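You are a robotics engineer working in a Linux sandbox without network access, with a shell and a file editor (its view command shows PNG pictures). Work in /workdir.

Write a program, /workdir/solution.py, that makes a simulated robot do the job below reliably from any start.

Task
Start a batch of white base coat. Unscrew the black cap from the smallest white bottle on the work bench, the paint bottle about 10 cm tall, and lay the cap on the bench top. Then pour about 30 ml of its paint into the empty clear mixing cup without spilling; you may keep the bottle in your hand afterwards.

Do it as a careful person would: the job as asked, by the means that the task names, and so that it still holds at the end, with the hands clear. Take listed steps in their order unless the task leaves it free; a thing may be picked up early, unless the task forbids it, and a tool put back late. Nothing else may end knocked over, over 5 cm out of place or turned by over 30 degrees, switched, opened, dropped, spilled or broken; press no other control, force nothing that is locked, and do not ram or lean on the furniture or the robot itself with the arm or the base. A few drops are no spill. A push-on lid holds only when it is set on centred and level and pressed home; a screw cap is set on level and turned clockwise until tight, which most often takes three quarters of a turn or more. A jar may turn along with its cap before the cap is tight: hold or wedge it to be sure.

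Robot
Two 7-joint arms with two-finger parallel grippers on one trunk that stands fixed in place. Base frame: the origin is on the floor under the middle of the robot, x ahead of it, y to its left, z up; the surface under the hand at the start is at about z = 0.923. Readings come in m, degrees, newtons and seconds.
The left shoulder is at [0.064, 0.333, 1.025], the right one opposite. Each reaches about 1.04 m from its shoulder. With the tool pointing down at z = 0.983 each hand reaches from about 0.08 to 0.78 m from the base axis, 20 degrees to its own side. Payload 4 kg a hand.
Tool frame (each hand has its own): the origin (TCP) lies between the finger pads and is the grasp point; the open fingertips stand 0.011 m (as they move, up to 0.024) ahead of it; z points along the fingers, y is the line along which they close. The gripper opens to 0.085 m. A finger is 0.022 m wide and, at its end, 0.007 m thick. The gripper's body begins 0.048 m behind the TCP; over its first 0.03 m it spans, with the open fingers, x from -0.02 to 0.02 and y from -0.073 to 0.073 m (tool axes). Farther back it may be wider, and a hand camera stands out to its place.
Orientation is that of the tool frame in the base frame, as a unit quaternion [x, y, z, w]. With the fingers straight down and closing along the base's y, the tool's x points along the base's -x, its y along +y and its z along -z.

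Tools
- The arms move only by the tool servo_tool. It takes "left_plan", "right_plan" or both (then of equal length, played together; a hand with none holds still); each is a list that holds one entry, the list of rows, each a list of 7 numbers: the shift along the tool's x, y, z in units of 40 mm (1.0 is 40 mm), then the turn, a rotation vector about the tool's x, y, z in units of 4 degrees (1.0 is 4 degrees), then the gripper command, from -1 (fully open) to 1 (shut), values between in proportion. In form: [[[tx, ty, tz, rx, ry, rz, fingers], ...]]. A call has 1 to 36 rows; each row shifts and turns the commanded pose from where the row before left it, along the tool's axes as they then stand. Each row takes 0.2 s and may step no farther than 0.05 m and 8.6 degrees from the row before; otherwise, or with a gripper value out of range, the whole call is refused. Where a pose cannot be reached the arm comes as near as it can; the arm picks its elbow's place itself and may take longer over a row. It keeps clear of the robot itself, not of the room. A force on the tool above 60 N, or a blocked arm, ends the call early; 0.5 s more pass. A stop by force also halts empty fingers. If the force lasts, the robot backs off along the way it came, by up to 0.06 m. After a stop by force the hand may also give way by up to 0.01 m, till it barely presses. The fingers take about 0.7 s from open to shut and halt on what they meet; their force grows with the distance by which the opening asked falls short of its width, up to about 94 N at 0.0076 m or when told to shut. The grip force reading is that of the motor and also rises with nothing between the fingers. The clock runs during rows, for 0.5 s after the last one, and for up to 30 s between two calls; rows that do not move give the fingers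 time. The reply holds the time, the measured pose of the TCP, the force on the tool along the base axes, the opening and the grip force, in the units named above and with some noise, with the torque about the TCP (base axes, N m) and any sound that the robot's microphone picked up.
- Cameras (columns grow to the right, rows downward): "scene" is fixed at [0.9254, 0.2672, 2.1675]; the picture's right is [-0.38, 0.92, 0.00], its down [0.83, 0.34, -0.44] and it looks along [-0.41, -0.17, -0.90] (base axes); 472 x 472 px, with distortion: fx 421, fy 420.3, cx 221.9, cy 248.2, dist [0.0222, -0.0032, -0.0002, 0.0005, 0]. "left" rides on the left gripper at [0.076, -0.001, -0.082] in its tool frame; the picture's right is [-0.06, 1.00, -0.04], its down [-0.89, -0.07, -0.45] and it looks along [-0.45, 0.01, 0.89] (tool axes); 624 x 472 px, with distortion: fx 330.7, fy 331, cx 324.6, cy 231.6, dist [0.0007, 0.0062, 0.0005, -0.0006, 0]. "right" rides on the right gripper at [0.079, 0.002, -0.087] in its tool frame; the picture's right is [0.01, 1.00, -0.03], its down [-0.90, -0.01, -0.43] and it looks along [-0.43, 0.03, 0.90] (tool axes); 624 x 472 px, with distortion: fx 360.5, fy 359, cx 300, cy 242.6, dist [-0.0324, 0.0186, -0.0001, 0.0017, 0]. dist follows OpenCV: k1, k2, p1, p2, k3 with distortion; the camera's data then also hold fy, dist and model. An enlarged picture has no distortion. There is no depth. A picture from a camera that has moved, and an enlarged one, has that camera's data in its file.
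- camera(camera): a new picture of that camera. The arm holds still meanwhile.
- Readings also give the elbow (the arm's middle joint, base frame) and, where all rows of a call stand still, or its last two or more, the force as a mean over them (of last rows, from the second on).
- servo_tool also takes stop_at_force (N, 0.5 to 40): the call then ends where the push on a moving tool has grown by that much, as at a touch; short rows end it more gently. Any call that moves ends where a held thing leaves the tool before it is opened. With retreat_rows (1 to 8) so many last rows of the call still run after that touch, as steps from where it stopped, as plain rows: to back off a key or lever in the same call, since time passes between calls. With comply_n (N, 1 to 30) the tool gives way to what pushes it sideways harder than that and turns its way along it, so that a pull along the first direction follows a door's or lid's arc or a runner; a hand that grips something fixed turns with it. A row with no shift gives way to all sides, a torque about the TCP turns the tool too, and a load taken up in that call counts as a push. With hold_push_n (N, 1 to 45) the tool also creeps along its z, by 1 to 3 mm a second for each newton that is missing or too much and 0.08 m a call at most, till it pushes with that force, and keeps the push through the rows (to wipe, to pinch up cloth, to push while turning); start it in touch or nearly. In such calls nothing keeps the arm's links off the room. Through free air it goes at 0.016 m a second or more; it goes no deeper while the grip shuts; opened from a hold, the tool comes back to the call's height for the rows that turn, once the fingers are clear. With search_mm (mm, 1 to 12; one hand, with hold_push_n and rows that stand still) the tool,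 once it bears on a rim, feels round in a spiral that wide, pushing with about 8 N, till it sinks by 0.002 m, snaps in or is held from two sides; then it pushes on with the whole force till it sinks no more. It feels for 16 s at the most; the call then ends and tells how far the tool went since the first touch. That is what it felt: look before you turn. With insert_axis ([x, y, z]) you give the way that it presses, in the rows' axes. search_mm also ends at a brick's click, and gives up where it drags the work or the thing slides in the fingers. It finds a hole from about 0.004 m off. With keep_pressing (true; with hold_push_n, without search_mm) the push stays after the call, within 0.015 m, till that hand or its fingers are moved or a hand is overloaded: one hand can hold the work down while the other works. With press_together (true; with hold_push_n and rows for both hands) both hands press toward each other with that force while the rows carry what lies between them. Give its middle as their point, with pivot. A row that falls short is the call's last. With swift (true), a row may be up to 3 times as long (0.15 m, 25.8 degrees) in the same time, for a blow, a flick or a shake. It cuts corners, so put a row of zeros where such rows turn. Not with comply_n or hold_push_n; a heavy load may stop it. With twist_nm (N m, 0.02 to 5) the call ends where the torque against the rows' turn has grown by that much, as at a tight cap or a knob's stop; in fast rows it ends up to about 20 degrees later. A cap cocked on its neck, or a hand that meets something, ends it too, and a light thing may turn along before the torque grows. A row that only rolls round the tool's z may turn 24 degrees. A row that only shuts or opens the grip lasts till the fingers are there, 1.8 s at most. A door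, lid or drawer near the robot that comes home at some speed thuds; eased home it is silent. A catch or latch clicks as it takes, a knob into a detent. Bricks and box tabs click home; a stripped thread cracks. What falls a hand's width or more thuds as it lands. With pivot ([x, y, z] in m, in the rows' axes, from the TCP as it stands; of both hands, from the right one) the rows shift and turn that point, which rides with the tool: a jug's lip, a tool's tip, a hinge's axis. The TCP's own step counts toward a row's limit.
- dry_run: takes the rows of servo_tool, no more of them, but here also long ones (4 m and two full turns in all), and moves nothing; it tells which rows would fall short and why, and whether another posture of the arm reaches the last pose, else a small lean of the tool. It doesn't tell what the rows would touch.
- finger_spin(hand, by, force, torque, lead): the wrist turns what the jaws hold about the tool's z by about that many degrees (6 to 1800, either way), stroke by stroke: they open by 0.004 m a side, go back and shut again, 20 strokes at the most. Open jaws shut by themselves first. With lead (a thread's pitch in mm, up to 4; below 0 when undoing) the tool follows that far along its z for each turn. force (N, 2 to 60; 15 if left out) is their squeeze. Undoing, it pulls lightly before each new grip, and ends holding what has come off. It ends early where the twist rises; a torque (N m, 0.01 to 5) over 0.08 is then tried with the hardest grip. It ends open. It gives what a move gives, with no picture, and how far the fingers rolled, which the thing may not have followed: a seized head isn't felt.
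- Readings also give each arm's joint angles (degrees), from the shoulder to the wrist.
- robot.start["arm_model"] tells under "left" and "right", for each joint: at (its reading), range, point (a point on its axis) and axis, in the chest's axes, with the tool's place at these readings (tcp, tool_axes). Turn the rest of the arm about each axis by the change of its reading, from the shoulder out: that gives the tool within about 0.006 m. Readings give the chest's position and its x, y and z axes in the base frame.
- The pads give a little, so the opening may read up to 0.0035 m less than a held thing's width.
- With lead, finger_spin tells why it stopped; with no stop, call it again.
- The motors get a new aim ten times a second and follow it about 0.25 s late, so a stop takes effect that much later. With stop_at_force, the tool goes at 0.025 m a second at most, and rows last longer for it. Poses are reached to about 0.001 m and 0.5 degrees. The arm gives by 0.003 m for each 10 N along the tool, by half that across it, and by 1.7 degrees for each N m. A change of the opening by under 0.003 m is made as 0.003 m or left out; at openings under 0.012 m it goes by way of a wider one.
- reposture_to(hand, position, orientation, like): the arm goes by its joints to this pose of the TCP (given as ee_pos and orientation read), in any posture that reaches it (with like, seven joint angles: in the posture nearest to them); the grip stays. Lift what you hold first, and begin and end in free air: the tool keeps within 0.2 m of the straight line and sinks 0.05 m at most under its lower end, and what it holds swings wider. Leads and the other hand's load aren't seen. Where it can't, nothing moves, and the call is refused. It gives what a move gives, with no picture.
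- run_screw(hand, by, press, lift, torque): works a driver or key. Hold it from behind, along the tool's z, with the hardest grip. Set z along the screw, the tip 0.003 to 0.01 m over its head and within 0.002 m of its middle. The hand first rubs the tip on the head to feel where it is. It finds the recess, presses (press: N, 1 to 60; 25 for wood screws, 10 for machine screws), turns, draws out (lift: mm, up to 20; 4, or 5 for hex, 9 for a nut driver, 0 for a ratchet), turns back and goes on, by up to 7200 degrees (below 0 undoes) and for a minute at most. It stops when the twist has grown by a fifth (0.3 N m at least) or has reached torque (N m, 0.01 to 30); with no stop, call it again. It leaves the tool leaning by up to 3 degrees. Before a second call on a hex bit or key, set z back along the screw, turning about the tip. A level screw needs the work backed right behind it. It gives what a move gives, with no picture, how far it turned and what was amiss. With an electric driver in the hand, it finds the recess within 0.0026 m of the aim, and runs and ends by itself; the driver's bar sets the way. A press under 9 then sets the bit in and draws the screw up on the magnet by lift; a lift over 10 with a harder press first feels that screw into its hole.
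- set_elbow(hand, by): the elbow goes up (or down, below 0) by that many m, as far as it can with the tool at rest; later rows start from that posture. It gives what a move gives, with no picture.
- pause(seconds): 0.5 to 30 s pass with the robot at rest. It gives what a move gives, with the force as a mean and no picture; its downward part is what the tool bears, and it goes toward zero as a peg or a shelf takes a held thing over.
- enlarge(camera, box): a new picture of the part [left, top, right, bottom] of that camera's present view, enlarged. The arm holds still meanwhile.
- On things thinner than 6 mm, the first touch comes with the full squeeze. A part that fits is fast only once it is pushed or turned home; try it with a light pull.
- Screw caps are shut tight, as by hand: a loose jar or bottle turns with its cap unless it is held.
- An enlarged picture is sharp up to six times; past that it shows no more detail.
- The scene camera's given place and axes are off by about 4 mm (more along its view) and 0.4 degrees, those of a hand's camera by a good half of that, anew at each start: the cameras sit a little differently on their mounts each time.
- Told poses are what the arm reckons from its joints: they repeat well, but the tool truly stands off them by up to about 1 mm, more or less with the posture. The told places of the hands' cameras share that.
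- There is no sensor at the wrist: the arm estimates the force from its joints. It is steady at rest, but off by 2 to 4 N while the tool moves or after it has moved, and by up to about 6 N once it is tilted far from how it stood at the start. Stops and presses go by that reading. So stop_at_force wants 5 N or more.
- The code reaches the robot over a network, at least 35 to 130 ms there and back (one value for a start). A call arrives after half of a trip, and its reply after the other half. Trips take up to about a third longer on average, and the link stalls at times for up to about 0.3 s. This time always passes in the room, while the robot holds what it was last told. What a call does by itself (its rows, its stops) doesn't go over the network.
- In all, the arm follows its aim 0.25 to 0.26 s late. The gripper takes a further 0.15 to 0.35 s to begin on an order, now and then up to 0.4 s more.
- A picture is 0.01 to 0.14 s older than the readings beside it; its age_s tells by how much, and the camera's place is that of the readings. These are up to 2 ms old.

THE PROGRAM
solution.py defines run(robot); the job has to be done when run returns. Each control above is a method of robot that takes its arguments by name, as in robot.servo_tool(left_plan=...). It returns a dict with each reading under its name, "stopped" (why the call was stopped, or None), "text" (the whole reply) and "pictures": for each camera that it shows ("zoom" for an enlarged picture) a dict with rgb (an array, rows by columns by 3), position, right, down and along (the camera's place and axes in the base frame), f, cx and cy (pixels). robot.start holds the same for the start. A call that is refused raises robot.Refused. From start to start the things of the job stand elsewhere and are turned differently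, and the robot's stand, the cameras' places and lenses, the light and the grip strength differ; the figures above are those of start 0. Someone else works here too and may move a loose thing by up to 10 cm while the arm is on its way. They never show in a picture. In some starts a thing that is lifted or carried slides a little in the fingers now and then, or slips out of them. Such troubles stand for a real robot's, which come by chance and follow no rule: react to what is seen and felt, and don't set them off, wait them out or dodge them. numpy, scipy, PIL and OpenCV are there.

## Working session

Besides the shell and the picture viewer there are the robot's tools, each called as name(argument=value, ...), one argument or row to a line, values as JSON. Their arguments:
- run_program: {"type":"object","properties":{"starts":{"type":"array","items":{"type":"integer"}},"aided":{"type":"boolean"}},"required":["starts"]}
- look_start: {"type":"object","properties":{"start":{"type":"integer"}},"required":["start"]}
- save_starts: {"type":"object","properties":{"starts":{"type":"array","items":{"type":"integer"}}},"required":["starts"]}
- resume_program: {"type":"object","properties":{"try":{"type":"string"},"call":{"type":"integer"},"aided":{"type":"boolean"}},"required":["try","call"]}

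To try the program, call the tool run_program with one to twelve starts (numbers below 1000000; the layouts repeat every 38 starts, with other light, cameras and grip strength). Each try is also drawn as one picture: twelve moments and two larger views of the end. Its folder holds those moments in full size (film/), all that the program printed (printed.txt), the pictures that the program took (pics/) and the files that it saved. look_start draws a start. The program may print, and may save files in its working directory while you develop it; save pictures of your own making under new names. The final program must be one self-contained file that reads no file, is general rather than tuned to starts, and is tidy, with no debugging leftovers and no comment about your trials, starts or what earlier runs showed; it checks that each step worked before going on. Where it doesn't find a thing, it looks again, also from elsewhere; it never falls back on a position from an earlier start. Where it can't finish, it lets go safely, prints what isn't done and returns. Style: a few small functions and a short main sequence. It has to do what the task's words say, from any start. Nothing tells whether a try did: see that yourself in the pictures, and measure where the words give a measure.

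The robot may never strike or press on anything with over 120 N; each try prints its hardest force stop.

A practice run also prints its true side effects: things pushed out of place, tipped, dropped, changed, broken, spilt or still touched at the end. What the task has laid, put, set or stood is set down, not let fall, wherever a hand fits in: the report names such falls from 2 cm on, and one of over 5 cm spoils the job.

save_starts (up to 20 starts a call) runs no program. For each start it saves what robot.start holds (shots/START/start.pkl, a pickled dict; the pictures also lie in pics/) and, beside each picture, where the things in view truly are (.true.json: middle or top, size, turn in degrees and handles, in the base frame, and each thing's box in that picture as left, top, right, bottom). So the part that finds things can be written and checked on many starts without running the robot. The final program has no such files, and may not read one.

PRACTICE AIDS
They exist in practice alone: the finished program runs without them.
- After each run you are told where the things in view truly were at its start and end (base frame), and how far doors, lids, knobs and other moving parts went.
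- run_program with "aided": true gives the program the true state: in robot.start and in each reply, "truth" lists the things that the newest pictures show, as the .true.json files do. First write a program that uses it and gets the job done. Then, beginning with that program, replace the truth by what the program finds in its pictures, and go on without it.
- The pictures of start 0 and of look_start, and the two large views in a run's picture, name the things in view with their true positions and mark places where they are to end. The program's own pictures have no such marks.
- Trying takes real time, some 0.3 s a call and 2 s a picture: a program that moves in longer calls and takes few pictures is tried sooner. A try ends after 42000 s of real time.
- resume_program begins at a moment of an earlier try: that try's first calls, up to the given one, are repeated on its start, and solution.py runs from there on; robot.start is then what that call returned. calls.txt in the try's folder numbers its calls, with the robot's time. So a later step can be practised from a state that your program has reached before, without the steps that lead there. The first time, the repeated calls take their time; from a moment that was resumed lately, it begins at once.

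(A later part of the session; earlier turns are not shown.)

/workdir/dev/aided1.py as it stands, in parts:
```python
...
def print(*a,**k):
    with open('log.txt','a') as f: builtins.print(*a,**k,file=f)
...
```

```bash
cd /workdir && sed -n 1,520p solution.py
```

```text
"""Uncap the small white paint bottle, lay the cap on the bench and pour 30 ml into the cup.

One hand lifts the bottle from above and passes it to the other. It then unscrews the cap, lays
it down and watches the level in the cup while the other hand pours. Lengths are in metres,
angles in degrees, poses are 4 x 4 matrices, and a thing's place is the middle of its foot.
"""
from contextlib import suppress
from functools import partial
from itertools import product

import cv2
import numpy as np
from scipy import ndimage
from scipy.optimize import least_squares
from scipy.spatial.transform import Rotation

WANTED_ML, ML_PER_DEGREE = 30.0, 4.5
UP = np.array([0.0, 0.0, 1.0])
OPEN, AJAR, BODY_SQUEEZE = 0.085, 0.048, 0.027  # openings of the fingers
CAMERA_PLACE, CAMERA_DIP = np.array([0.078, 0.0, -0.084]), 26  # in the tool frame
ROUGH_BENCH_Z, LIFT = 0.92, 0.07
LEAST_ROOM, AMPLE_ROOM = 0.006, 0.028

BOTTLE_RADIUS, BOTTLE_HEIGHT, NECK_RADIUS = 0.018, 0.097, 0.009
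CAP_RADIUS, CAP_TOP_RADIUS, CAP_HEIGHT, CAP_MIDDLE = 0.0125, 0.01205, 0.017, 0.0915
RIM_RADIUS, RIM_HEIGHT, FOOT_RADIUS = 0.0407, 0.0814, 0.02895
FLOOR_RADIUS, FLOOR_HEIGHT, WALL_SLOPE = 0.0299, 0.0016, 0.1
BOTTLE_PROFILE, CAP_PROFILE = [0.018] + [0.02] * 5 + [0.018, 0.013], [0.013] * 2
SIDE_GRIP, TOP_GRIP = 0.025, 0.063  # heights of a TCP over the bottle's foot
PASSING_AZIMUTH = -45  # keeps the upper hand clear of the lower one's camera
LEAN = (0, -15, 0)  # of the bottle while it is uncapped; keeps the upper wrist off its stop

DRY_TILT = 68  # nothing runs out of the bottle yet
TILTS = (0, 25, 45, 60, DRY_TILT, 75, 90, 105)
LIP_OVER_RIM = (0.3, 0.25, 0.2, 0.12, 0.06, 0.044, 0.026, 0.026)

DOWNWARD_POSTURE = [15, 0, 0, 60, 0, 90, -10]
SIDEWAYS_POSTURE = [0, 29, 0, 129, 87, -88, -22]
LOOKOUTS = np.array([  # x, y, z, azimuth and dip of the left hand; mirrored for the right
    (0.53, 0.44, 1.32, -30, 52), (0.64, 0.12, 1.30, -12, 50), (0.60, 0.17, 1.30, 30, 44),
    (0.42, 0.20, 1.32, 30, 52), (0.43, 0.30, 1.36, -4, 58), (0.50, 0.12, 1.30, -35, 42),
    (0.34, 0.13, 1.30, -18, 65)])
LOOKOUT_SHIFTS = (0, 0, 0), (0.03, 0, -0.02), (0, -0.03, 0), (0.06, -0.02, -0.04), (0, 0, -0.02)


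class Failed(Exception):
    """A step could not be done."""


class Lost(Failed):
    """A thing is not where it was thought to be, so it has to be looked for again."""


# ---------------------------------------------------------------- geometry

def unit(vector):
    return np.asarray(vector, float) / np.linalg.norm(vector)


def heading(azimuth, elevation=0.0):
    a, e = np.radians([azimuth, elevation])
    return np.array([np.cos(a) * np.cos(e), np.sin(a) * np.cos(e), np.sin(e)])


def pointing(position, azimuth, dip):
    """Tool pose with the fingers dipped below the level, closing level, the camera on top."""
    z, x = heading(azimuth, -dip), heading(azimuth, 90 - dip)
    return np.vstack([np.column_stack([x, np.cross(z, x), z, position]), [0, 0, 0, 1]])


def shifted(pose, offset):
    moved = pose.copy()
    moved[:3, 3] += offset
    return moved


def backed(pose, distance):
    return shifted(pose, -distance * pose[:3, 2])


def placed(pose, points):
    return points @ pose[:3, :3].T + pose[:3, 3]


def turned(pose, rotation_vector, centre):
    turn = np.eye(4)
    turn[:3, :3] = Rotation.from_rotvec(rotation_vector, degrees=True).as_matrix()
    turn[:3, 3] = centre - turn[:3, :3] @ centre
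    return turn @ pose


def subdivided(path, step, turn):
    """The path with poses put in, so that none is over a step or a turn from the last."""
    poses = [path[0]]
    for a, b in zip(path, path[1:]):
        shift = b[:3, 3] - a[:3, 3]
        spin = Rotation.from_matrix(b[:3, :3] @ a[:3, :3].T).as_rotvec(degrees=True)
        count = int(np.ceil(max(np.linalg.norm(shift) / step, np.linalg.norm(spin) / turn)))
        poses += [shifted(turned(a, spin * k / count, a[:3, 3]), shift * k / count)
                  for k in range(1, count + 1)]
    return poses


def ring(centre, radius, count=90):
    angle = np.linspace(0, 2 * np.pi, count, endpoint=False)
    return centre + radius * np.column_stack([np.cos(angle), np.sin(angle), 0 * angle])


# ---------------------------------------------------------------- pictures

def project(picture, points):
    offset = points - picture["position"]
    depth = np.maximum(offset @ picture["along"], 0.01)
    x, y = offset @ picture["right"] / depth, offset @ picture["down"] / depth
    k1, k2, p1, p2, k3 = picture.get("dist", np.zeros(5))
    r2 = np.minimum(x * x + y * y, 2.0)
    gain = 1 + r2 * (k1 + r2 * (k2 + r2 * k3)) + 2 * (p1 * y + p2 * x)
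    return np.stack([picture["f"] * (x * gain + p2 * r2) + picture["cx"],
                     picture.get("fy", picture["f"]) * (y * gain + p1 * r2) + picture["cy"]], -1)


def pixels_per_mm(picture, point):
    return picture["f"] / ((point - picture["position"]) @ picture["along"]) / 1000


def sample(image, pixels, outside=0.0):
    return ndimage.map_coordinates(image, [pixels[..., 1], pixels[..., 0]], order=1, cval=outside)


def smoothed(picture, sigma):
    return cv2.GaussianBlur(picture["rgb"].astype(np.float32), (0, 0), max(sigma, 0.5)) + 10


def brightness(picture, sigma):
    return np.log(smoothed(picture, sigma).max(-1))


def paleness(picture, sigma):
    """Log of blue over red: low on the tan bench, in light or shade, and high on white things."""
    rgb = smoothed(picture, sigma)
    return np.log(rgb[..., 2] / rgb[..., 0])


def outward(outline):
    """Unit normals of a closed outline in a picture."""
    along = np.roll(outline, -1, 0) - np.roll(outline, 1, 0)
    normals = along[:, ::-1] * [1, -1] / np.linalg.norm(along, axis=1, keepdims=True)
    return normals * np.sign(np.sum((outline - outline.mean(0)) * normals))


def facing(picture, place):
    """For each point of a ring round the place: from 1 on the camera's side to -1 opposite."""
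    return ring(0, 1) @ unit((picture["position"] - place) * [1, 1, 0])


# ---------------------------------------------------------------- measuring from close by

def fit_outlines(picture, place, outlines, strength):
    """Move the place till its outlines lie on the strongest lines; also the share that does."""
    scale = pixels_per_mm(picture, place)
    for reach_mm in (9, 6, 4, 2, 2):
        drawn = project(picture, place + outlines)
        normals = np.array([outward(outline) for outline in drawn])
        offsets = np.linspace(-reach_mm, reach_mm, 61) * scale
        best = strength(drawn + offsets[:, None, None, None] * normals).argmax(0)
        found = drawn + offsets[best][..., None] * normals

        def misses_mm(guess):
            misses = project(picture, guess + outlines) - found
            return np.sum(misses * normals, -1).ravel() / scale

        fit = least_squares(misses_mm, place, loss="cauchy", f_scale=0.3, x_scale=0.001)
        place = fit.x
    return place, np.mean(np.abs(fit.fun) < 0.4)


def fit_dark_outlines(picture, place, outlines):
    light = brightness(picture, 0.3 * pixels_per_mm(picture, place))
    return fit_outlines(picture, place, outlines,
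                        lambda pixels: np.gradient(sample(light, pixels), axis=0))


def camera_error(picture, pose):
    """How far off, in tool axes, the camera sees its own open fingertips; zero if unclear."""
    edges = np.vstack([np.linspace([-0.011, OPEN / 2, -0.011], [-0.011, OPEN / 2, 0.006], 20),
                       np.linspace([-0.006, OPEN / 2, 0.011], [0.006, OPEN / 2, 0.011], 20)])
    tips = np.array([edges, edges * [1, -1, 1]]) @ pose[:3, :3].T
    tcp, share = fit_dark_outlines(picture, pose[:3, 3], tips)
    return (tcp - pose[:3, 3]) @ pose[:3, :3] * (share > 0.9)


def fit_cap(picture, middle):
    """From right above only the top's edge shows dark; from aslant the whole silhouette does."""
    top = ring((CAP_HEIGHT / 2 - 0.001) * UP, CAP_TOP_RADIUS)
    silhouette = np.where(facing(picture, middle)[:, None] > 0.3, top * [1, 1, -1.07], top)
    fits = [fit_dark_outlines(picture, middle + rise * UP, outline[None])
            for outline in (top, silhouette) for rise in (0, -0.012, 0.012)]
    return max(fits, key=lambda fit: fit[1])


def pale_ridges(picture, foot):
    scale = pixels_per_mm(picture, foot)
    return paleness(picture, 0.8 * scale) - paleness(picture, 2 * scale)


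def fit_cup(picture, foot):
    strength = partial(sample, pale_ridges(picture, foot))
    rings = np.array([ring(RIM_HEIGHT * UP, RIM_RADIUS), ring(0.001 * UP, FOOT_RADIUS)])
    fits = [fit_outlines(picture, guess, rings, strength)
            for guess in (foot, *ring(foot, 0.006, 6))]
    return max(fits, key=lambda fit: fit[1])


def rim_pattern(picture, foot):
    """How the picture looks on and beside the cup's rim, which tells whether the cup has moved."""
    radii = RIM_RADIUS + np.linspace(-0.005, 0.005, 11)
    band = np.vstack([ring(foot + RIM_HEIGHT * UP, radius) for radius in radii])
    return sample(pale_ridges(picture, foot), project(picture, band))


def slide_seen(picture, foot):
    """How far the upright bottle hangs below that foot, going by the lower edge of its cap."""
    slides = np.arange(-0.012, 0.035, 0.0005)
    edge = ring(foot + (CAP_MIDDLE - 0.01) * UP, CAP_RADIUS)[facing(picture, foot) > 0.7]
    pixels = project(picture, edge - slides[:, None, None] * UP)
    light = np.exp(sample(brightness(picture, 1.0), pixels))
    unlettered = ndimage.grey_closing(light.mean(1), 20)
    return slides[ndimage.gaussian_filter1d(unlettered, 4, order=1).argmax()]


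def paint_ml(picture, foot):
    """The paint in the cup, going by the near and the far edge of its surface."""
    scale = pixels_per_mm(picture, foot)
    pale, side = paleness(picture, 0.25 * scale), facing(picture, foot)
    depths = np.arange(0, 0.022, 0.0001)
    radii = FLOOR_RADIUS + WALL_SLOPE * depths
    volumes = 1e6 * np.pi / 3 * depths * (FLOOR_RADIUS ** 2 + FLOOR_RADIUS * radii + radii ** 2)
    contrasts = []
    for depth, radius in zip(depths, radii):
        edge = project(picture, ring(foot + (FLOOR_HEIGHT + depth) * UP, radius))
        across = 0.5 * scale * outward(edge)
        step = np.clip(sample(pale, edge - across) - sample(pale, edge + across), -0.15, 0.15)
        contrasts.append([step[side > 0.4].mean(), step[side < -0.4].mean()])
    near, far = np.maximum(contrasts, 0).T
    both = np.sqrt(np.outer(near, far)) * (np.abs(volumes - volumes[:, None]) < 9)
    return (volumes + volumes[:, None]).flat[both.argmax()] / 2 if both.max() > 0.04 else 0.0


# ---------------------------------------------------------------- surveying the bench

def floor_plan(cell, z=0.0):
    return np.mgrid[0.2:1.0:cell, -0.5:0.5:cell, 0:1].T[0] + np.multiply.outer(z, [[UP]])


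def pixel_maps(picture, pose):
    """What each pixel of a hand camera's picture is like; NaN where the fingers hide the view."""
    rgb, pale = smoothed(picture, 1.0), paleness(picture, 2.5)
    ahead = project(picture, np.mgrid[0.3:0.85:0.01, -0.3:0.3:0.01, 0:1].T + ROUGH_BENCH_Z * UP)
    tints = sample(pale, ahead, np.nan)
    warmest = ahead[tints < np.nanpercentile(tints, 10) + 0.07]
    bench = [np.median(sample(channel, warmest)) for channel in cv2.split(rgb)]
    light = rgb.max(-1) / bench[0]
    dark = np.clip((0.75 - light) / 0.25, 0, 1)
    bare = (np.ptp(np.log(rgb / bench), axis=-1) < 0.1) & (light > 0.6)
    maps = {"bare": bare, "white": ~bare & (light > 0.55),
            "blob": ndimage.gaussian_filter(dark, 5) - ndimage.gaussian_filter(dark, 16),
            "ridge": np.clip((paleness(picture, 1.0) - pale) / 0.015, -1, 1)}
    hidden = np.zeros(light.shape, np.uint8)
    for sphere in finger_spheres(OPEN):
        centre = placed(pose, sphere[:3])
        radius = 850 * sphere[3] * pixels_per_mm(picture, centre)
        cv2.circle(hidden, project(picture, centre).astype(int).tolist(), int(radius), 1, -1)
    return {key: np.where(hidden, np.nan, image).astype(np.float32) for key, image in maps.items()}


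class Survey:
    """Pictures of the bench from several places, and what they agree on."""

    def __init__(self, views):
        self.views = views

    def each(self, key, points):
        return np.array([sample(view[key], project(view, points), np.nan) for view in self.views])

    def mean(self, key, points, least=1):
        values = self.each(key, points)
        return np.nansum(values, 0) / np.maximum(np.isfinite(values).sum(0), least)

    def black(self, points):
        return self.mean("blob", points, 3) > 0.3

    def bare_spots(self, z):
        plan = floor_plan(0.004, z)
        room = 0.004 * ndimage.distance_transform_edt(np.pad(self.mean("bare", plan) > 0.4, 1))
        return plan[::5, ::5][room[1:-1:5, 1:-1:5] > 0.055]

    def bench_top(self):
        bare = self.mean("bare", floor_plan(0.004, ROUGH_BENCH_Z), 2) > 0.6
        bare = np.uint8(ndimage.binary_opening(bare, iterations=5))
        hull = cv2.fillConvexPoly(bare, cv2.convexHull(cv2.findNonZero(bare)), 1)
        return ndimage.binary_erosion(hull, iterations=4)

    def capped_things(self):
        """Rows of x, y and top for whatever stands on the bench and has a black part."""
        space = floor_plan(0.004, ROUGH_BENCH_Z + np.arange(0.008, 0.24, 0.008))
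        gaps = np.cumsum(self.mean("bare", space) > 0.45, 0) > 1
        tops = (space[..., 2] * (self.black(space) & ~gaps)).max(0) * self.bench_top()
        tops *= ndimage.binary_opening(tops > ROUGH_BENCH_Z + 0.065)
        things = []
        while tops.any():
            apex = space[0][tops == tops.max()][0]
            near = (np.linalg.norm(space[0] - apex, axis=-1) < 0.045) & (tops > 0)
            things.append([*space[0][near].mean(0)[:2], tops.max()])
            tops[near] = 0
        return np.reshape(things, (-1, 3))

    def best_cap(self, points):
        score = self.mean("blob", points, 4)
        return points[score == score.max()][0], score.max()

    def bottle(self, things):
        """The foot of the short thing that has the clearest black cap on a white body."""
        around = np.mgrid[-0.012:0.013:0.002, -0.012:0.013:0.002, -0.016:0.017:0.002].T
        body = np.array([ring(-drop * UP, 0.015) for drop in (0.02, 0.03, 0.045, 0.06, 0.08)])
        best, foot = 0.0, None
        for x, y, _ in things[things[:, 2] < ROUGH_BENCH_Z + 0.155]:
            cap, score = self.best_cap(around + [x, y, ROUGH_BENCH_Z + CAP_MIDDLE])
            white = self.mean("white", cap + body).mean()
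            if score > 0.35 and white > 0.48 and score * white > best:
                best, foot = score * white, cap - CAP_MIDDLE * UP
        if foot is None:
            raise Lost("the paint bottle is not to be seen")
        return foot

    def cup(self, near, within=np.inf):
        """The foot of the clearest pale ring of the size and at the height of the cup's rim."""
        radii = 0.002 * np.hypot(*np.mgrid[-23:24, -23:24])
        rim = np.clip(1 - np.abs(radii - RIM_RADIUS) / 0.0015, 0, 1)
        feet = floor_plan(0.002, near[2] + np.array([-0.007, 0, 0.007]))
        ridges = self.each("ridge", feet + RIM_HEIGHT * UP)
        votes = [[ndimage.maximum_filter(cv2.filter2D(layer, -1, rim / rim.sum()), 3)
                  for layer in view] for view in np.nan_to_num(ridges)]
        score = np.sum(votes, 0) / np.maximum(np.isfinite(ridges).sum(0), 3)
        score *= np.linalg.norm(feet - near, axis=-1) < within
        if score.max() < 0.42:
            raise Lost("the mixing cup is not to be seen")
        return feet[score == score.max()][0]

    def loose_cap(self, near, bystanders):
        """The middle of a cap that lies near that place, on the bench or on something flat."""
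        space = floor_plan(0.004, near[2] + np.arange(0.008, 0.04, 0.004))[:, self.bench_top()]
        space = space[np.linalg.norm(space - near, axis=-1) < 0.22]
        for x, y, radius, _, _ in bystanders:
            space = space[np.hypot(space[:, 0] - x, space[:, 1] - y) > radius + 0.02]
        middle, score = self.best_cap(space)
        if score < 0.35:
            raise Lost("the cap is not to be seen")
        return middle

    def fallen_bottle(self, z):
        """The foot of the bottle that lies on its side, and the azimuth from there to its cap."""
        plan = floor_plan(0.004, z + BOTTLE_RADIUS)
        standing = ndimage.binary_dilation(self.black(floor_plan(0.004, z + 0.075)), iterations=8)
        caps = plan[self.bench_top() & ~standing & self.black(plan)]
        body = np.mgrid[0.002:0.075:0.012, -0.018:0.019:0.006, 0:1].reshape(3, -1).T
        best, found = 0.32, None
        for azimuth in range(0, 360, 3):
            feet = caps - CAP_MIDDLE * heading(azimuth)
            bodies = feet[:, None] + placed(pointing(0 * UP, azimuth, 90), body)
            whiteness = (1 + self.mean("white", bodies, 4) - self.mean("bare", bodies)).mean(-1) / 2
            score = self.mean("blob", caps, 4) * whiteness
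            if score.max(initial=0) > best:
                best, found = score.max(), (feet[score.argmax()], azimuth)
        if found is None:
            raise Lost("the paint bottle is not to be seen")
        return found


class Bench:
    """Where things stand, as last seen."""

    def __init__(self):
        self.bottle = self.fallen_towards = self.cup = None
        self.z, self.spots, self.bystanders = ROUGH_BENCH_Z, [], []

    def update(self, survey):
        things = survey.capped_things()
        try:
            self.bottle, self.fallen_towards = survey.bottle(things), None
            self.z = self.bottle[2]
            things = things[np.hypot(*(things - self.bottle).T[:2]) > 0.025]
        except Lost:
            if self.bottle is None:
                raise
            self.bottle, self.fallen_towards = survey.fallen_bottle(self.z)
        self.cup = survey.cup(self.z * UP)
        self.spots = survey.bare_spots(self.z)
        self.bystanders = [(x, y, 0.033, 0, top - 0.005) for x, y, top in things]

    def add_cap(self, middle):
        self.bystanders.append((*middle[:2], CAP_RADIUS, 0, middle[2] + CAP_RADIUS))

    @property
    def obstacles(self):
        return self.bystanders + [(*self.cup[:2], RIM_RADIUS + 0.002, 0, self.z + RIM_HEIGHT)]

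    def spots_near(self, point):
        order = np.argsort(np.linalg.norm(self.spots - point, axis=1))
        return [np.array([x, y, self.z]) for x, y, _ in self.spots[order]]


# ---------------------------------------------------------------- keeping clear

def finger_spheres(gap):
    """Rows of x, y, z, radius in the tool frame."""
    finger = [(0, gap / 2 + 0.003, 0.012, 0.013), (0, gap / 2 + 0.008, -0.015, 0.02),
              (0, gap / 4 + 0.03, -0.05, 0.026)]
    return np.vstack([finger, np.multiply(finger, [1, -1, 1, 1])])


def hand_spheres(gap):
    """Spheres that cover the fingers, the gripper's body, the camera and the wrist."""
    return np.vstack([finger_spheres(gap), (0.082, 0, -0.092, 0.027), (0, 0, -0.31, 0.07),
                      [(0, y, -0.08, 0.028) for y in (-0.04, 0.04)],
                      [(0.055, y, -0.155, 0.03) for y in (-0.025, 0.025)],
                      [(0, 0, z, 0.05) for z in (-0.11, -0.15, -0.19, -0.23, -0.27)]])


def held_spheres(pose, foot, radii):
    """Spheres, in the frame of a tool at that pose, up the axis of a thing standing at foot."""
    axis = foot + np.outer(0.0125 * np.arange(len(radii)), UP)
    return np.column_stack([placed(np.linalg.inv(pose), axis), radii])


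def as_cylinders(poses, spheres):
    """Upright cylinders (x, y, radius, bottom, top) round the spheres of a hand at those poses."""
    return [(x, y, radius, z - radius, z + radius) for pose in poses
            for (x, y, z), radius in zip(placed(pose, spheres[:, :3]), spheres[:, 3])]


def clearance(path, spheres, cylinders):
    """The least distance between the spheres, carried along the path, and the cylinders."""
    centres = np.array([placed(pose, spheres[:, :3]) for pose in subdivided(path, 0.02, 6)])
    x, y, z = centres.transpose(2, 0, 1)[..., None]
    cx, cy, radius, bottom, top = np.reshape(cylinders, (-1, 5)).T
    aside = np.maximum(np.hypot(x - cx, y - cy) - radius, 0)
    over = np.maximum(np.maximum(z - top, bottom - z), 0)
    return (np.hypot(aside, over) - spheres[:, 3:]).min(initial=1.0)


def route(start, goal, spheres, cylinders):
    """The lowest way up, across and down to the goal that keeps clear."""
    needed = min(0.04, *(clearance([end], spheres, cylinders) - 0.002 for end in (start, goal)))
    for height in np.arange(ROUGH_BENCH_Z, ROUGH_BENCH_Z + 0.4, 0.03):
        path = [shifted(end, max(height - end[2, 3], 0) * UP) for end in (start, goal)] + [goal]
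        if clearance([start, *path], spheres, cylinders) >= needed:
            break
    return path


def feasible(hand, plans, least_room=LEAST_ROOM):
    """Results of the plans (room, path, result) in reach: roomy ones in order, then tight ones."""
    tight = []
    for room, path, result in plans:
        room = room if hand.at_ease(path) else min(room, AMPLE_ROOM / 2)
        if room >= AMPLE_ROOM and hand.reaches(path):
            yield result
        if least_room < room < AMPLE_ROOM:
            tight.append((room, path, result))
    for _, path, result in sorted(tight, key=lambda plan: -plan[0]):
        if hand.reaches(path):
            yield result


def first(results, purpose):
    for result in results:
        return result
    raise Failed(f"there is no clear way to {purpose}")


# ---------------------------------------------------------------- the robot

class Hand:
    """One arm with its gripper and camera. Both hands share one dict of latest readings."""

    def __init__(self, robot, name, readings):
        self.robot, self.name, self.readings = robot, name, readings
        self.side = 1 if name == "left" else -1
        self.shoulder = np.array([0.064, 0.333 * self.side, 1.025])
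        self.camera_error = np.zeros(3)
        self.opening = OPEN
        self.load = None

    def call(self, tool, **arguments):
        try:
            reply = getattr(self.robot, tool)(**arguments)
        except self.robot.Refused as refusal:
            raise Failed(f"{tool} was refused ({refusal})") from refusal
        self.readings.update(reply)
        return reply

    @property
    def pose(self):
        pose = np.eye(4)
        pose[:3, :3] = Rotation.from_quat(self.readings[self.name + "_orientation"]).as_matrix()
        pose[:3, 3] = self.readings[self.name + "_ee_pos"]
        return pose

    @property
    def gap(self):
        return self.readings[self.name + "_finger_gap"]

    @property
    def laden(self):
        return self.load is not None and self.gap > self.opening + 0.002

    @property
    def foot(self):
        """The place of what the hand holds."""
        return placed(self.pose, self.load[0, :3])
```

```bash
cd /workdir && sed -n 520,1050p solution.py
```

```text
        return placed(self.pose, self.load[0, :3])

    @property
    def spheres(self):
        return np.vstack([hand_spheres(self.gap)] + ([self.load] if self.laden else []))

    @property
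    def cylinders(self):
        return as_cylinders([self.pose], self.spheres)

    def bearing(self, point):
        x, y, _ = point - self.shoulder
        return np.degrees(np.arctan2(y, x))

    def at_ease(self, path):
        """Whether the wrist keeps to where the arm is neither folded up nor stretched out."""
        x, y, z = np.transpose([backed(pose, 0.31)[:3, 3] - self.shoulder for pose in path])
        reach = np.linalg.norm([x, y, z], axis=0)
        return np.hypot(x, y).min() > 0.19 and reach.min() > 0.3 and reach.max() < 0.71

    def rows(self, path, step, turn):
        poses = subdivided([self.pose, *path], step, turn)
        steps = [np.linalg.inv(a) @ b for a, b in zip(poses, poses[1:])] or [np.eye(4)] * 2
        return [[*(s[:3, 3] / 0.04).tolist(),
                 *(Rotation.from_matrix(s[:3, :3]).as_rotvec(degrees=True) / 4).tolist(),
                 1 - 2 * self.opening / OPEN] for s in steps]

    def reaches(self, path):
        plan = {self.name + "_plan": [self.rows(path, 1.0, 60)]}
        return "every row is in reach" in self.call("dry_run", **plan)["text"]

    def move(self, path, step=0.025, turn=5.0, **options):
        """Go through the poses. Returns why the arm was stopped, or None."""
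        rows = self.rows(path, step, turn)
        for begin in range(0, len(rows), 36):
            plan = {self.name + "_plan": [rows[begin:begin + 36]]}
            stopped = self.call("servo_tool", **plan, **options)["stopped"]
            if self.load is not None and (not self.laden or "left the tool" in str(stopped)):
                self.load = None
                raise Lost(f"the {self.name} hand has lost what it held")
            if stopped:
                return stopped
        return None

    def is_at(self, pose):
        miss = np.abs(self.pose - pose)
        return miss[:3, 3].max() < 0.005 and miss.max() < 0.05

    def go(self, path, **options):
        stopped = self.move(path, **options)
        if not stopped and not self.is_at(path[-1]):
            stopped = self.move(path[-1:], **options)
        if stopped or not self.is_at(path[-1]):
            raise Failed(f"the {self.name} hand did not arrive ({stopped or 'out of reach'})")

    def travel(self, goal, cylinders):
        self.go(route(self.pose, goal, self.spheres, cylinders))
        self.raise_elbow()

    def withdraw(self):
        """Open, back off from what is between the fingers, and rise over everything."""
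        self.grip(OPEN)
        clear = backed(self.pose, 0.07 if self.pose[2, 3] < ROUGH_BENCH_Z + 0.26 else 0)
        self.move([clear, shifted(clear, max(ROUGH_BENCH_Z + 0.33 - clear[2, 3], 0) * UP)])

    def unwind(self):
        """Roll the wrist back to the middle of its range."""
        roll = -self.side * self.readings[self.name + "_joint angles"][-1] * self.pose[:3, 2]
        self.go([turned(self.pose, part * roll, self.pose[:3, 3]) for part in (0.5, 1)], turn=8)

    def raise_elbow(self):
        if self.readings[self.name + "_elbow"][2] < self.shoulder[2] + 0.2:
            self.call("set_elbow", hand=self.name, by=0.15)

    def take_posture(self, pose, joints):
        self.call("reposture_to", hand=self.name, position=pose[:3, 3].tolist(), like=joints,
                  orientation=Rotation.from_matrix(pose[:3, :3]).as_quat().tolist())

    def grip(self, opening, load=None):
        """Set the fingers. With the spheres of a load, check from now on that they hold it."""
        self.opening, self.load = opening, load
        self.move([])

    def corrected(self, picture):
        return {**picture, "position": picture["position"] - self.pose[:3, :3] @ self.camera_error}

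    def picture(self):
        picture = self.call("camera", camera=self.name)["pictures"][self.name]
        if self.opening == OPEN and not self.camera_error.any():
            self.camera_error = camera_error(picture, self.pose)
        return self.corrected(picture)

    def close_up(self, picture, point, span):
        """Enlarge the present view, of which picture was taken, around a point."""
        half = 500 * span * pixels_per_mm(picture, point)
        size = np.array(picture["rgb"].shape[1::-1])
        middle = np.clip(project(picture, point), 0, size)
        box = np.clip([middle - half, middle + half], 0, size).astype(int).ravel().tolist()
        return self.corrected(self.call("enlarge", camera=self.name, box=box)["pictures"]["zoom"])


# ---------------------------------------------------------------- planning

def bench_tour(hand, shift):
    """The hand's poses at the lookouts, shifted ahead, outward and up."""
    mirrored = np.add(LOOKOUTS, [*shift, 0, 0]) * [1, hand.side, 1, hand.side, 1]
    return [pointing(place, azimuth, dip) for *place, azimuth, dip in mirrored]


def local_tour(hand, place):
    """Poses in easy reach from which the hand's camera looks down at a place on the bench."""
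    azimuth, distance = hand.bearing(place), np.linalg.norm((place - hand.shoulder)[:2])
    short = distance - np.clip(distance - 0.2, 0.42, 0.52)
    dip = np.degrees(np.arctan2(0.4, short)) - CAMERA_DIP
    middle = place - short * heading(azimuth) + 0.33 * UP
    return [pointing(position, azimuth, dip) for position in ring(middle, 0.07, 6)]


def cap_grasp(middle, azimuth=0.0, dip=90.0):
    return backed(pointing(middle + 0.0005 * UP, azimuth, dip), 0.016)


def top_grasp(middle, azimuth, dip):
    """The fingers reach past the cap, whose middle is given, on to the bottle's body."""
    return pointing(middle + (TOP_GRIP - CAP_MIDDLE) * UP, azimuth, dip)


def side_grasp(hand, foot):
    return pointing(foot + SIDE_GRIP * UP, -90 * hand.side, 0)


def standby(hand, bench):
    return pointing([0.48, 0.33 * hand.side, bench.z + 0.33], 0, 60)


def sideways_standby(hand, bench):
    """Turned in no farther than lets the elbow stay over the robot's stand, clear of the room."""
    return pointing([0.5, 0.29 * hand.side, bench.z + 0.36], -40 * hand.side, 0)


def bottle_spheres(ahead=0.0):
    """Spheres of the bottle in the holder's frame, with its axis so far ahead of the TCP."""
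    return held_spheres(pointing([-ahead, 0, SIDE_GRIP], 0, 0), np.zeros(3), BOTTLE_PROFILE)


def pour_pose(cup, azimuth, swing, tilt):
    """The holder's pose with the bottle's lip over the middle of the cup, lower as it tilts."""
    towards = heading(azimuth + swing)
    lip = cup + (RIM_HEIGHT + np.interp(tilt, TILTS, LIP_OVER_RIM)) * UP
    upright = pointing(lip - NECK_RADIUS * towards - (BOTTLE_HEIGHT - SIDE_GRIP) * UP, azimuth, 0)
    return turned(upright, tilt * np.cross(UP, towards), lip)


def meeting_place(capper, holder, bench):
    """Where the cap is to be for both hands to work on the bottle, best over bare bench."""
    def cost(foot):
        above, beside = backed(cap_grasp(foot + CAP_MIDDLE * UP), 0.04), side_grasp(holder, foot)
        room = min(clearance([backed(beside, 0.15), beside], hand_spheres(OPEN), bench.bystanders),
                   clearance([above], np.array([[0, 0, 0, 0.11]]), bench.bystanders))
        off_bare = np.linalg.norm((bench.spots - foot)[:, :2], axis=1).min(initial=1.0)
        return (100 * max(AMPLE_ROOM - room, 0) + 10 * (not capper.at_ease([above]))
                + off_bare + 0.2 * np.linalg.norm(foot - bench.bottle))

    feet = [np.array([x, y * capper.side, bench.z + 0.13])
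            for x in np.arange(0.38, 0.51, 0.02) for y in np.arange(-0.06, 0.13, 0.02)]
    return min(feet, key=cost) + CAP_MIDDLE * UP


def ways_to_take(hand, grasp_at, middle, goal, obstacles, dips=(75, 60, 50, 90, 40)):
    for dip, yaw in product(dips, (0, 30, -30, 60, -60, 90, -90)):
        grasp = grasp_at(middle, hand.bearing(middle) + yaw, dip)
        end = grasp_at(goal, PASSING_AZIMUTH * hand.side, dip)
        way = route(hand.pose, backed(grasp, 0.1), hand.spheres, obstacles)
        yield (clearance([hand.pose, *way, grasp], hand.spheres, obstacles),
               [*way, grasp, shifted(grasp, LIFT * UP), end], (way, grasp, end))


def ways_to_set_down(hand, bench, obstacles):
    spheres = np.vstack([hand_spheres(AJAR), hand.load])
    axis = unit(placed(hand.pose, hand.load[-1, :3]) - hand.foot)
    righted = turned(hand.pose, np.degrees(np.cross(axis, UP)), hand.foot)
    for spot, yaw in product(bench.spots_near(hand.foot)[:60], (-30, 20, -80)):
        rest = shifted(turned(righted, yaw * hand.side * UP, hand.foot), spot - hand.foot)
        way = route(hand.pose, shifted(rest, 0.06 * UP), spheres, obstacles) + [rest]
        yield clearance([hand.pose, *way], spheres, obstacles), way, way


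def ways_to_pour(holder, bench):
    spheres = np.vstack([hand_spheres(2 * BOTTLE_RADIUS - 0.003), bottle_spheres()])
    for yaw, swing in product((20, 0, 40, 60, -20, 80, 100, 30, 50, 70),
                              (-30, 30, 0, -50, 50, -15, -70, 70)):
        aim = holder.bearing(bench.cup) - yaw * holder.side, swing * holder.side
        way = [pour_pose(bench.cup, *aim, tilt) for tilt in TILTS]
        over_rim = clearance(way, spheres, bench.obstacles[-1:])
        yield min(clearance(way, spheres, bench.bystanders), 2.5 * over_rim), way, (way, aim)


def ways_to_watch(watcher, holder, bench, pouring):
    """Ways to poses from which the camera looks into the cup's side, clear of the pour."""
    busy = as_cylinders(subdivided([holder.pose, *pouring], 0.1, 30), holder.spheres)
    blinds = bench.bystanders + as_cylinders(pouring[-3:-1], holder.spheres)
    obstacles = bench.obstacles + holder.cylinders
    for squint, distance, yaw in product((0, 22, -22), (0.31, 0.38, 0.46),
                                         (40, 25, 55, 10, 70, -5, 85, -20)):
        azimuth = watcher.bearing(bench.cup) - yaw * watcher.side
        eye = bench.cup - distance * heading(azimuth, -40)
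        post = pointing(eye, azimuth + squint, 26)
        post[:3, 3] = placed(post, -CAMERA_PLACE)
        way = route(watcher.pose, post, watcher.spheres, obstacles)
        sight = np.linspace([*bench.cup + 0.01 * UP, 0.03], [*eye, 0], 20)
        yield min(clearance([watcher.pose, *way], watcher.spheres, obstacles),
                  clearance([post], watcher.spheres, busy),
                  clearance([np.eye(4)], sight, blinds) + 0.02), way, way


def plan_pour(holder, watcher, bench):
    for room in (0.017, LEAST_ROOM):
        for pouring, aim in feasible(holder, ways_to_pour(holder, bench), room):
            for watching in feasible(watcher, ways_to_watch(watcher, holder, bench, pouring), room):
                return pouring, aim, watching
    raise Failed("there is no clear way to pour and watch the cup")


def share_out(hands, bench):
    """The hands as capper and holder, whichever way round leaves more room."""
    def most_room(hand, plans):
        return max((room for room, path, _ in plans if hand.at_ease(path)), default=0)

    def merit(pair):
        capper, holder = pair
        middle, meeting = bench.bottle + CAP_MIDDLE * UP, meeting_place(capper, holder, bench)
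        taking = ways_to_take(capper, top_grasp, middle, meeting, bench.obstacles)
        room = min(most_room(capper, taking), most_room(holder, ways_to_pour(holder, bench)))
        return min(room, AMPLE_ROOM), capper.side * bench.bottle[1]

    return max(hands, hands[::-1], key=merit)


# ---------------------------------------------------------------- the steps of the job

def look_around(tours):
    """Survey the bench with empty hands, each going through its list of poses."""
    for hand in sorted(tours, key=lambda hand: hand.side * hand.pose[1, 3]):
        hand.withdraw()
        hand.take_posture(tours[hand][0], DOWNWARD_POSTURE)
    views = []
    for hand, poses in tours.items():
        for pose in poses:
            hand.move([pose])
            picture = hand.picture()
            views.append({**picture, **pixel_maps(picture, hand.pose)})
    return Survey(views)


def look_near(hand, holder, bench, place):
    """Move the bottle aside, and survey the bench round a place with the free hand."""
    hand.withdraw()
    holder.travel(sideways_standby(holder, bench), bench.obstacles + hand.cylinders)
    return look_around({hand: local_tour(hand, place)})


def close_in(hand, middle, plans, what):
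    """Go to a grasp, steering by the cap. Returns its middle and the pose to carry it to."""
    way, grasp, end = first(feasible(hand, plans), "take the " + what)
    found = middle
    for path in (way, [backed(grasp, 0.035)]):
        hand.go([shifted(pose, found - middle) for pose in path])
        found, share = fit_cap(hand.picture(), found)
        if share < 0.65 or np.linalg.norm(found - middle) > 0.025:
            raise Lost(f"the {what} is no longer where it was seen")
    hand.go([shifted(grasp, found - middle)])
    return found, end


def lift_bottle(capper, holder, bench):
    capper.take_posture(standby(capper, bench), DOWNWARD_POSTURE)
    holder.take_posture(sideways_standby(holder, bench), SIDEWAYS_POSTURE)
    middle, meeting = bench.bottle + CAP_MIDDLE * UP, meeting_place(capper, holder, bench)
    obstacles = bench.obstacles + holder.cylinders
    plans = ways_to_take(capper, top_grasp, middle, meeting, obstacles)
    middle, end = close_in(capper, middle, plans, "bottle")
    bench.z = middle[2] - CAP_MIDDLE
    capper.grip(BODY_SQUEEZE, held_spheres(capper.pose, middle - CAP_MIDDLE * UP, BOTTLE_PROFILE))
    capper.go([shifted(capper.pose, LIFT * UP)], step=0.01)
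    capper.travel(end, obstacles)


def hand_over(capper, holder, bench):
    holder.travel(backed(side_grasp(holder, capper.foot), 0.1), bench.obstacles + capper.cylinders)
    foot = capper.foot - max(slide_seen(holder.picture(), capper.foot), 0) * UP
    grasp = side_grasp(holder, foot)
    holder.go([backed(grasp, 0.05), grasp])
    holder.grip(BODY_SQUEEZE, held_spheres(grasp, foot, BOTTLE_PROFILE))
    capper.grip(AJAR)
    capper.go([backed(capper.pose, 0.08)], step=0.015)


def lift_fallen_bottle(holder, bench):
    tip_room = 0.007
    grasp = pointing(bench.bottle + SIDE_GRIP * heading(bench.fallen_towards) + tip_room * UP,
                     bench.fallen_towards, 90)
    way = [backed(grasp, 0.2), grasp]
    if clearance(way, holder.spheres, bench.obstacles) < LEAST_ROOM:
        raise Failed("there is no clear way to the fallen bottle")
    holder.take_posture(way[0], DOWNWARD_POSTURE)
    holder.go([backed(grasp, 0.03)])
    holder.move([grasp], step=0.004, stop_at_force=8)
    holder.grip(BODY_SQUEEZE, bottle_spheres(tip_room))
    holder.go(way[:1], step=0.015)


def spin_off(capper):
    reply = capper.call("finger_spin", hand=capper.name, by=-1080, force=40, lead=-3, torque=2)
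    return "still held" in str(reply["stopped"])


def try_cap(capper, grasp, cap):
    """One go at the cap. Returns whether the hand has it now, or has found the neck bare."""
    capper.go([backed(grasp, 0.04), grasp])
    capper.grip(2 * NECK_RADIUS + 0.002)
    is_bare = capper.gap < 2 * CAP_RADIUS - 0.003
    try:
        if not is_bare and spin_off(capper):
            capper.grip(0, cap)
        else:
            capper.grip(AJAR)
        off_neck = backed(capper.pose, 0.012)
        capper.move([off_neck, shifted(off_neck, 0.012 * UP)], step=0.006)
        capper.unwind()
        capper.go([shifted(backed(grasp, 0.02), 0.012 * UP)])
    except Lost:
        capper.grip(AJAR)
        capper.unwind()
    return is_bare or capper.laden


def unscrew(capper, holder):
    """Ends with the cap off the bottle, and in the capper's fingers unless it slipped out."""
    middle = holder.foot + (CAP_MIDDLE - slide_seen(holder.picture(), holder.foot)) * UP
    upright, grasp = holder.pose, backed(cap_grasp(middle), -0.003)
    cap = held_spheres(grasp, middle - CAP_HEIGHT / 2 * UP, CAP_PROFILE)
    leaning, grasp = (turned(pose, LEAN, upright[:3, 3]) for pose in (upright, grasp))
    capper.go([backed(grasp, 0.04)])
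    holder.go([leaning])
    if not any(try_cap(capper, grasp, cap) for _ in range(5)):
        raise Failed("the cap does not come off")
    holder.go([upright])


def set_down(hand, other, bench):
    """Lower what the hand holds on to a bare spot till it touches, and let go. Returns the spot."""
    plans = ways_to_set_down(hand, bench, bench.obstacles + other.cylinders)
    *way, rest = first(feasible(hand, plans), "set it down")
    hand.go(way + [shifted(rest, 0.018 * UP)])
    if not hand.move([shifted(rest, -0.012 * UP)], step=0.002, stop_at_force=6):
        raise Failed("the bench top was not felt")
    spot = np.array([*hand.foot[:2], bench.z])
    hand.grip(AJAR)
    hand.go(way[-1:])
    return spot


def hand_back(capper, holder, bench):
    """Take the bottle by its top again, since the hand at its side cannot get down to the bench."""
    capper.withdraw()
    capper.travel(standby(capper, bench), bench.obstacles + holder.cylinders)
    foot = meeting_place(capper, holder, bench) - CAP_MIDDLE * UP
    holder.travel(side_grasp(holder, foot), bench.obstacles + capper.cylinders)
    grasp = top_grasp(holder.foot + CAP_MIDDLE * UP, PASSING_AZIMUTH * capper.side, 90)
    capper.travel(backed(grasp, 0.08), bench.obstacles + holder.cylinders)
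    capper.grip(AJAR)
    capper.go([grasp], step=0.015)
    capper.grip(BODY_SQUEEZE, held_spheres(capper.pose, holder.foot, BOTTLE_PROFILE))
    holder.grip(OPEN)


def make_room(capper, holder):
    if np.linalg.norm((holder.pose - capper.pose)[:2, 3]) < 0.08:
        holder.go([backed(holder.pose, 0.15)], step=0.015)


def put_away(capper, holder, bench):
    """Stand on the bench whatever the hands still hold."""
    while capper.laden or holder.laden:
        if not capper.laden:
            hand_back(capper, holder, bench)
        make_room(capper, holder)
        set_down(capper, holder, bench)
    capper.withdraw()


def open_bottle(hands, bench):
    """Take the bottle and get its cap off. Sorts the hands: the one with the cap comes first."""
    for shift in LOOKOUT_SHIFTS:
        try:
            bench.update(look_around({hand: bench_tour(hand, shift) for hand in hands}))
            if bench.fallen_towards is None:
                capper, holder = hands[:] = share_out(hands, bench)
                lift_bottle(capper, holder, bench)
                hand_over(capper, holder, bench)
                unscrew(capper, holder)
                return
            hands.sort(key=lambda hand: hand.side * bench.bottle[1])
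            lift_fallen_bottle(hands[1], bench)
        except Failed as trouble:
            print(f"Starting over: {trouble}.")
        put_away(*hands, bench)
    raise Failed("the paint bottle could not be opened")


def find_cap(capper, holder, bench):
    near = np.array([*capper.pose[:2, 3], bench.z])
    return look_near(capper, holder, bench, near).loose_cap(near, bench.bystanders)


def pick_up_cap(capper, seen, obstacles):
    plans = ways_to_take(capper, cap_grasp, seen, seen + LIFT * UP, obstacles, dips=[90])
    middle, end = close_in(capper, seen, plans, "cap")
    capper.grip(0, held_spheres(capper.pose, middle - CAP_HEIGHT / 2 * UP, CAP_PROFILE))
    capper.go([shifted(capper.pose, LIFT * UP)], step=0.01)
    capper.travel(end, obstacles)


def lay_cap(capper, holder, bench):
    """Returns where the cap lies. One that rests on the bench and cannot be taken stays there."""
    make_room(capper, holder)
    seen = np.full(3, np.inf)
    for _ in range(4):
        try:
            if not capper.laden:
                seen_before, seen = seen, find_cap(capper, holder, bench)
                if np.linalg.norm(seen - seen_before) < 0.012 and seen[2] < bench.z + 0.02:
                    return seen
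                pick_up_cap(capper, seen, bench.obstacles + holder.cylinders)
            middle = set_down(capper, holder, bench) + CAP_HEIGHT / 2 * UP
            found, share = fit_cap(capper.picture(), middle)
            if share > 0.5 and np.linalg.norm(found - middle) < 0.015:
                return found
        except Lost as trouble:
            print(f"Looking again: {trouble}.")
    raise Failed("the cap could not be laid down")


def dose(holder, pose_at, level):
    """Tilt by degrees till the level is right. Ripples hide the level, so the last steps rest."""
    tilt, ml = DRY_TILT, level()
    holder.go([pose_at(less) for less in TILTS if less <= tilt], step=0.01, turn=2)
    while ml < WANTED_ML - 1:
        tilt += min(2.0, (WANTED_ML - ml) / ML_PER_DEGREE)
        if tilt > TILTS[-1]:
            raise Failed(f"only {ml:.0f} ml are seen in the cup")
        holder.go([pose_at(tilt)], step=0.01, turn=2)
        holder.call("pause", seconds=1.5)
        ml = max(ml, level())
        if ml > WANTED_ML - 15:
            holder.go([pose_at(tilt - 8)], step=0.01, turn=2)
            holder.call("pause", seconds=3)
            ml = level()
    return ml


def pour_at_cup(holder, watcher, bench):
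    def close_up():
        return watcher.close_up(view, bench.cup + 0.05 * UP, 0.15)

    def level():
        picture = close_up()
        patterns.append(rim_pattern(picture, cup))
        if np.corrcoef(patterns[-2:])[0, 1] < 0.5:
            raise Lost("the cup has been moved")
        return paint_ml(picture, cup)

    watcher.travel(standby(watcher, bench), bench.obstacles + holder.cylinders)
    rise = (pour_pose(bench.cup, 0, 0, 0) - holder.pose)[2, 3]
    holder.go([shifted(holder.pose, rise * UP)], step=0.015)
    pouring, aim, watching = plan_pour(holder, watcher, bench)
    watcher.go(watching)
    watcher.raise_elbow()
    holder.go(pouring[:1], step=0.015, turn=3)
    holder.raise_elbow()
    view = watcher.picture()
    before = close_up()
    cup, share = fit_cup(before, np.array([*bench.cup[:2], bench.z]))
    if share < 0.4 or abs(cup[2] - bench.z) > 0.01:
        raise Lost("the cup is no longer where it was seen")
    pose_at, patterns = partial(pour_pose, cup, *aim), [rim_pattern(before, cup)]
    try:
        return dose(holder, pose_at, level)
    finally:
        tilt = np.degrees(np.arccos(np.clip(holder.pose[2, 0], -1, 1)))
        holder.go([pose_at(less) for less in TILTS[::-1] if less <= tilt], step=0.01, turn=2)


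def find_cup(watcher, holder, bench):
    with suppress(Lost):
        return look_near(watcher, holder, bench, bench.cup).cup(bench.cup, within=0.16)
    return look_around({watcher: bench_tour(watcher, (0, -0.2, -0.03))}).cup(bench.cup)


def pour(holder, watcher, bench):
    for _ in range(2):
        try:
            return pour_at_cup(holder, watcher, bench)
        except Lost as trouble:
            if not holder.laden:
                raise
            print(f"Looking again: {trouble}.")
            bench.cup = find_cup(watcher, holder, bench)
    return pour_at_cup(holder, watcher, bench)


def run(robot):
    readings = dict(robot.start)
    hands = [Hand(robot, name, readings) for name in ("left", "right")]
    bench = Bench()
    to_do = ["unscrew the cap", "lay the cap on the bench", "pour the paint"]
    try:
        open_bottle(hands, bench)
        capper, holder = hands
        to_do.pop(0)
        bench.add_cap(lay_cap(capper, holder, bench))
        to_do.pop(0)
        ml = pour(holder, capper, bench)
        print(f"Done: the cap lies on the bench and the cup holds {ml:.0f} ml.")
    except Failed as trouble:
        print(f"Not done: {', '.join(to_do)}; {trouble}.")
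        with suppress(Failed):
            put_away(*hands, bench)
```

```bash
cd /workdir && cp solution.py dev/final_036.py && rm -rf dev/src_036 && cp -r src dev/src_036 && python3 - <<'E'
import ast,re
s=open('solution.py').read()
t=ast.parse(s)
names=set()
for n in ast.walk(t):
    if isinstance(n,(ast.FunctionDef,ast.ClassDef)): names.add(n.name)
for n in t.body:
    if isinstance(n,ast.Assign):
        for x in ast.walk(n.targets[0]):
            if isinstance(x,ast.Name): names.add(x.id)
for n in sorted(names):
    if len(re.findall(r'\b'+n+r'\b',s))<2: print('unused',n)
print(re.findall(r'open\(|truth|pickle|imwrite|save',s))
E
```

```text
unused run
[]
```

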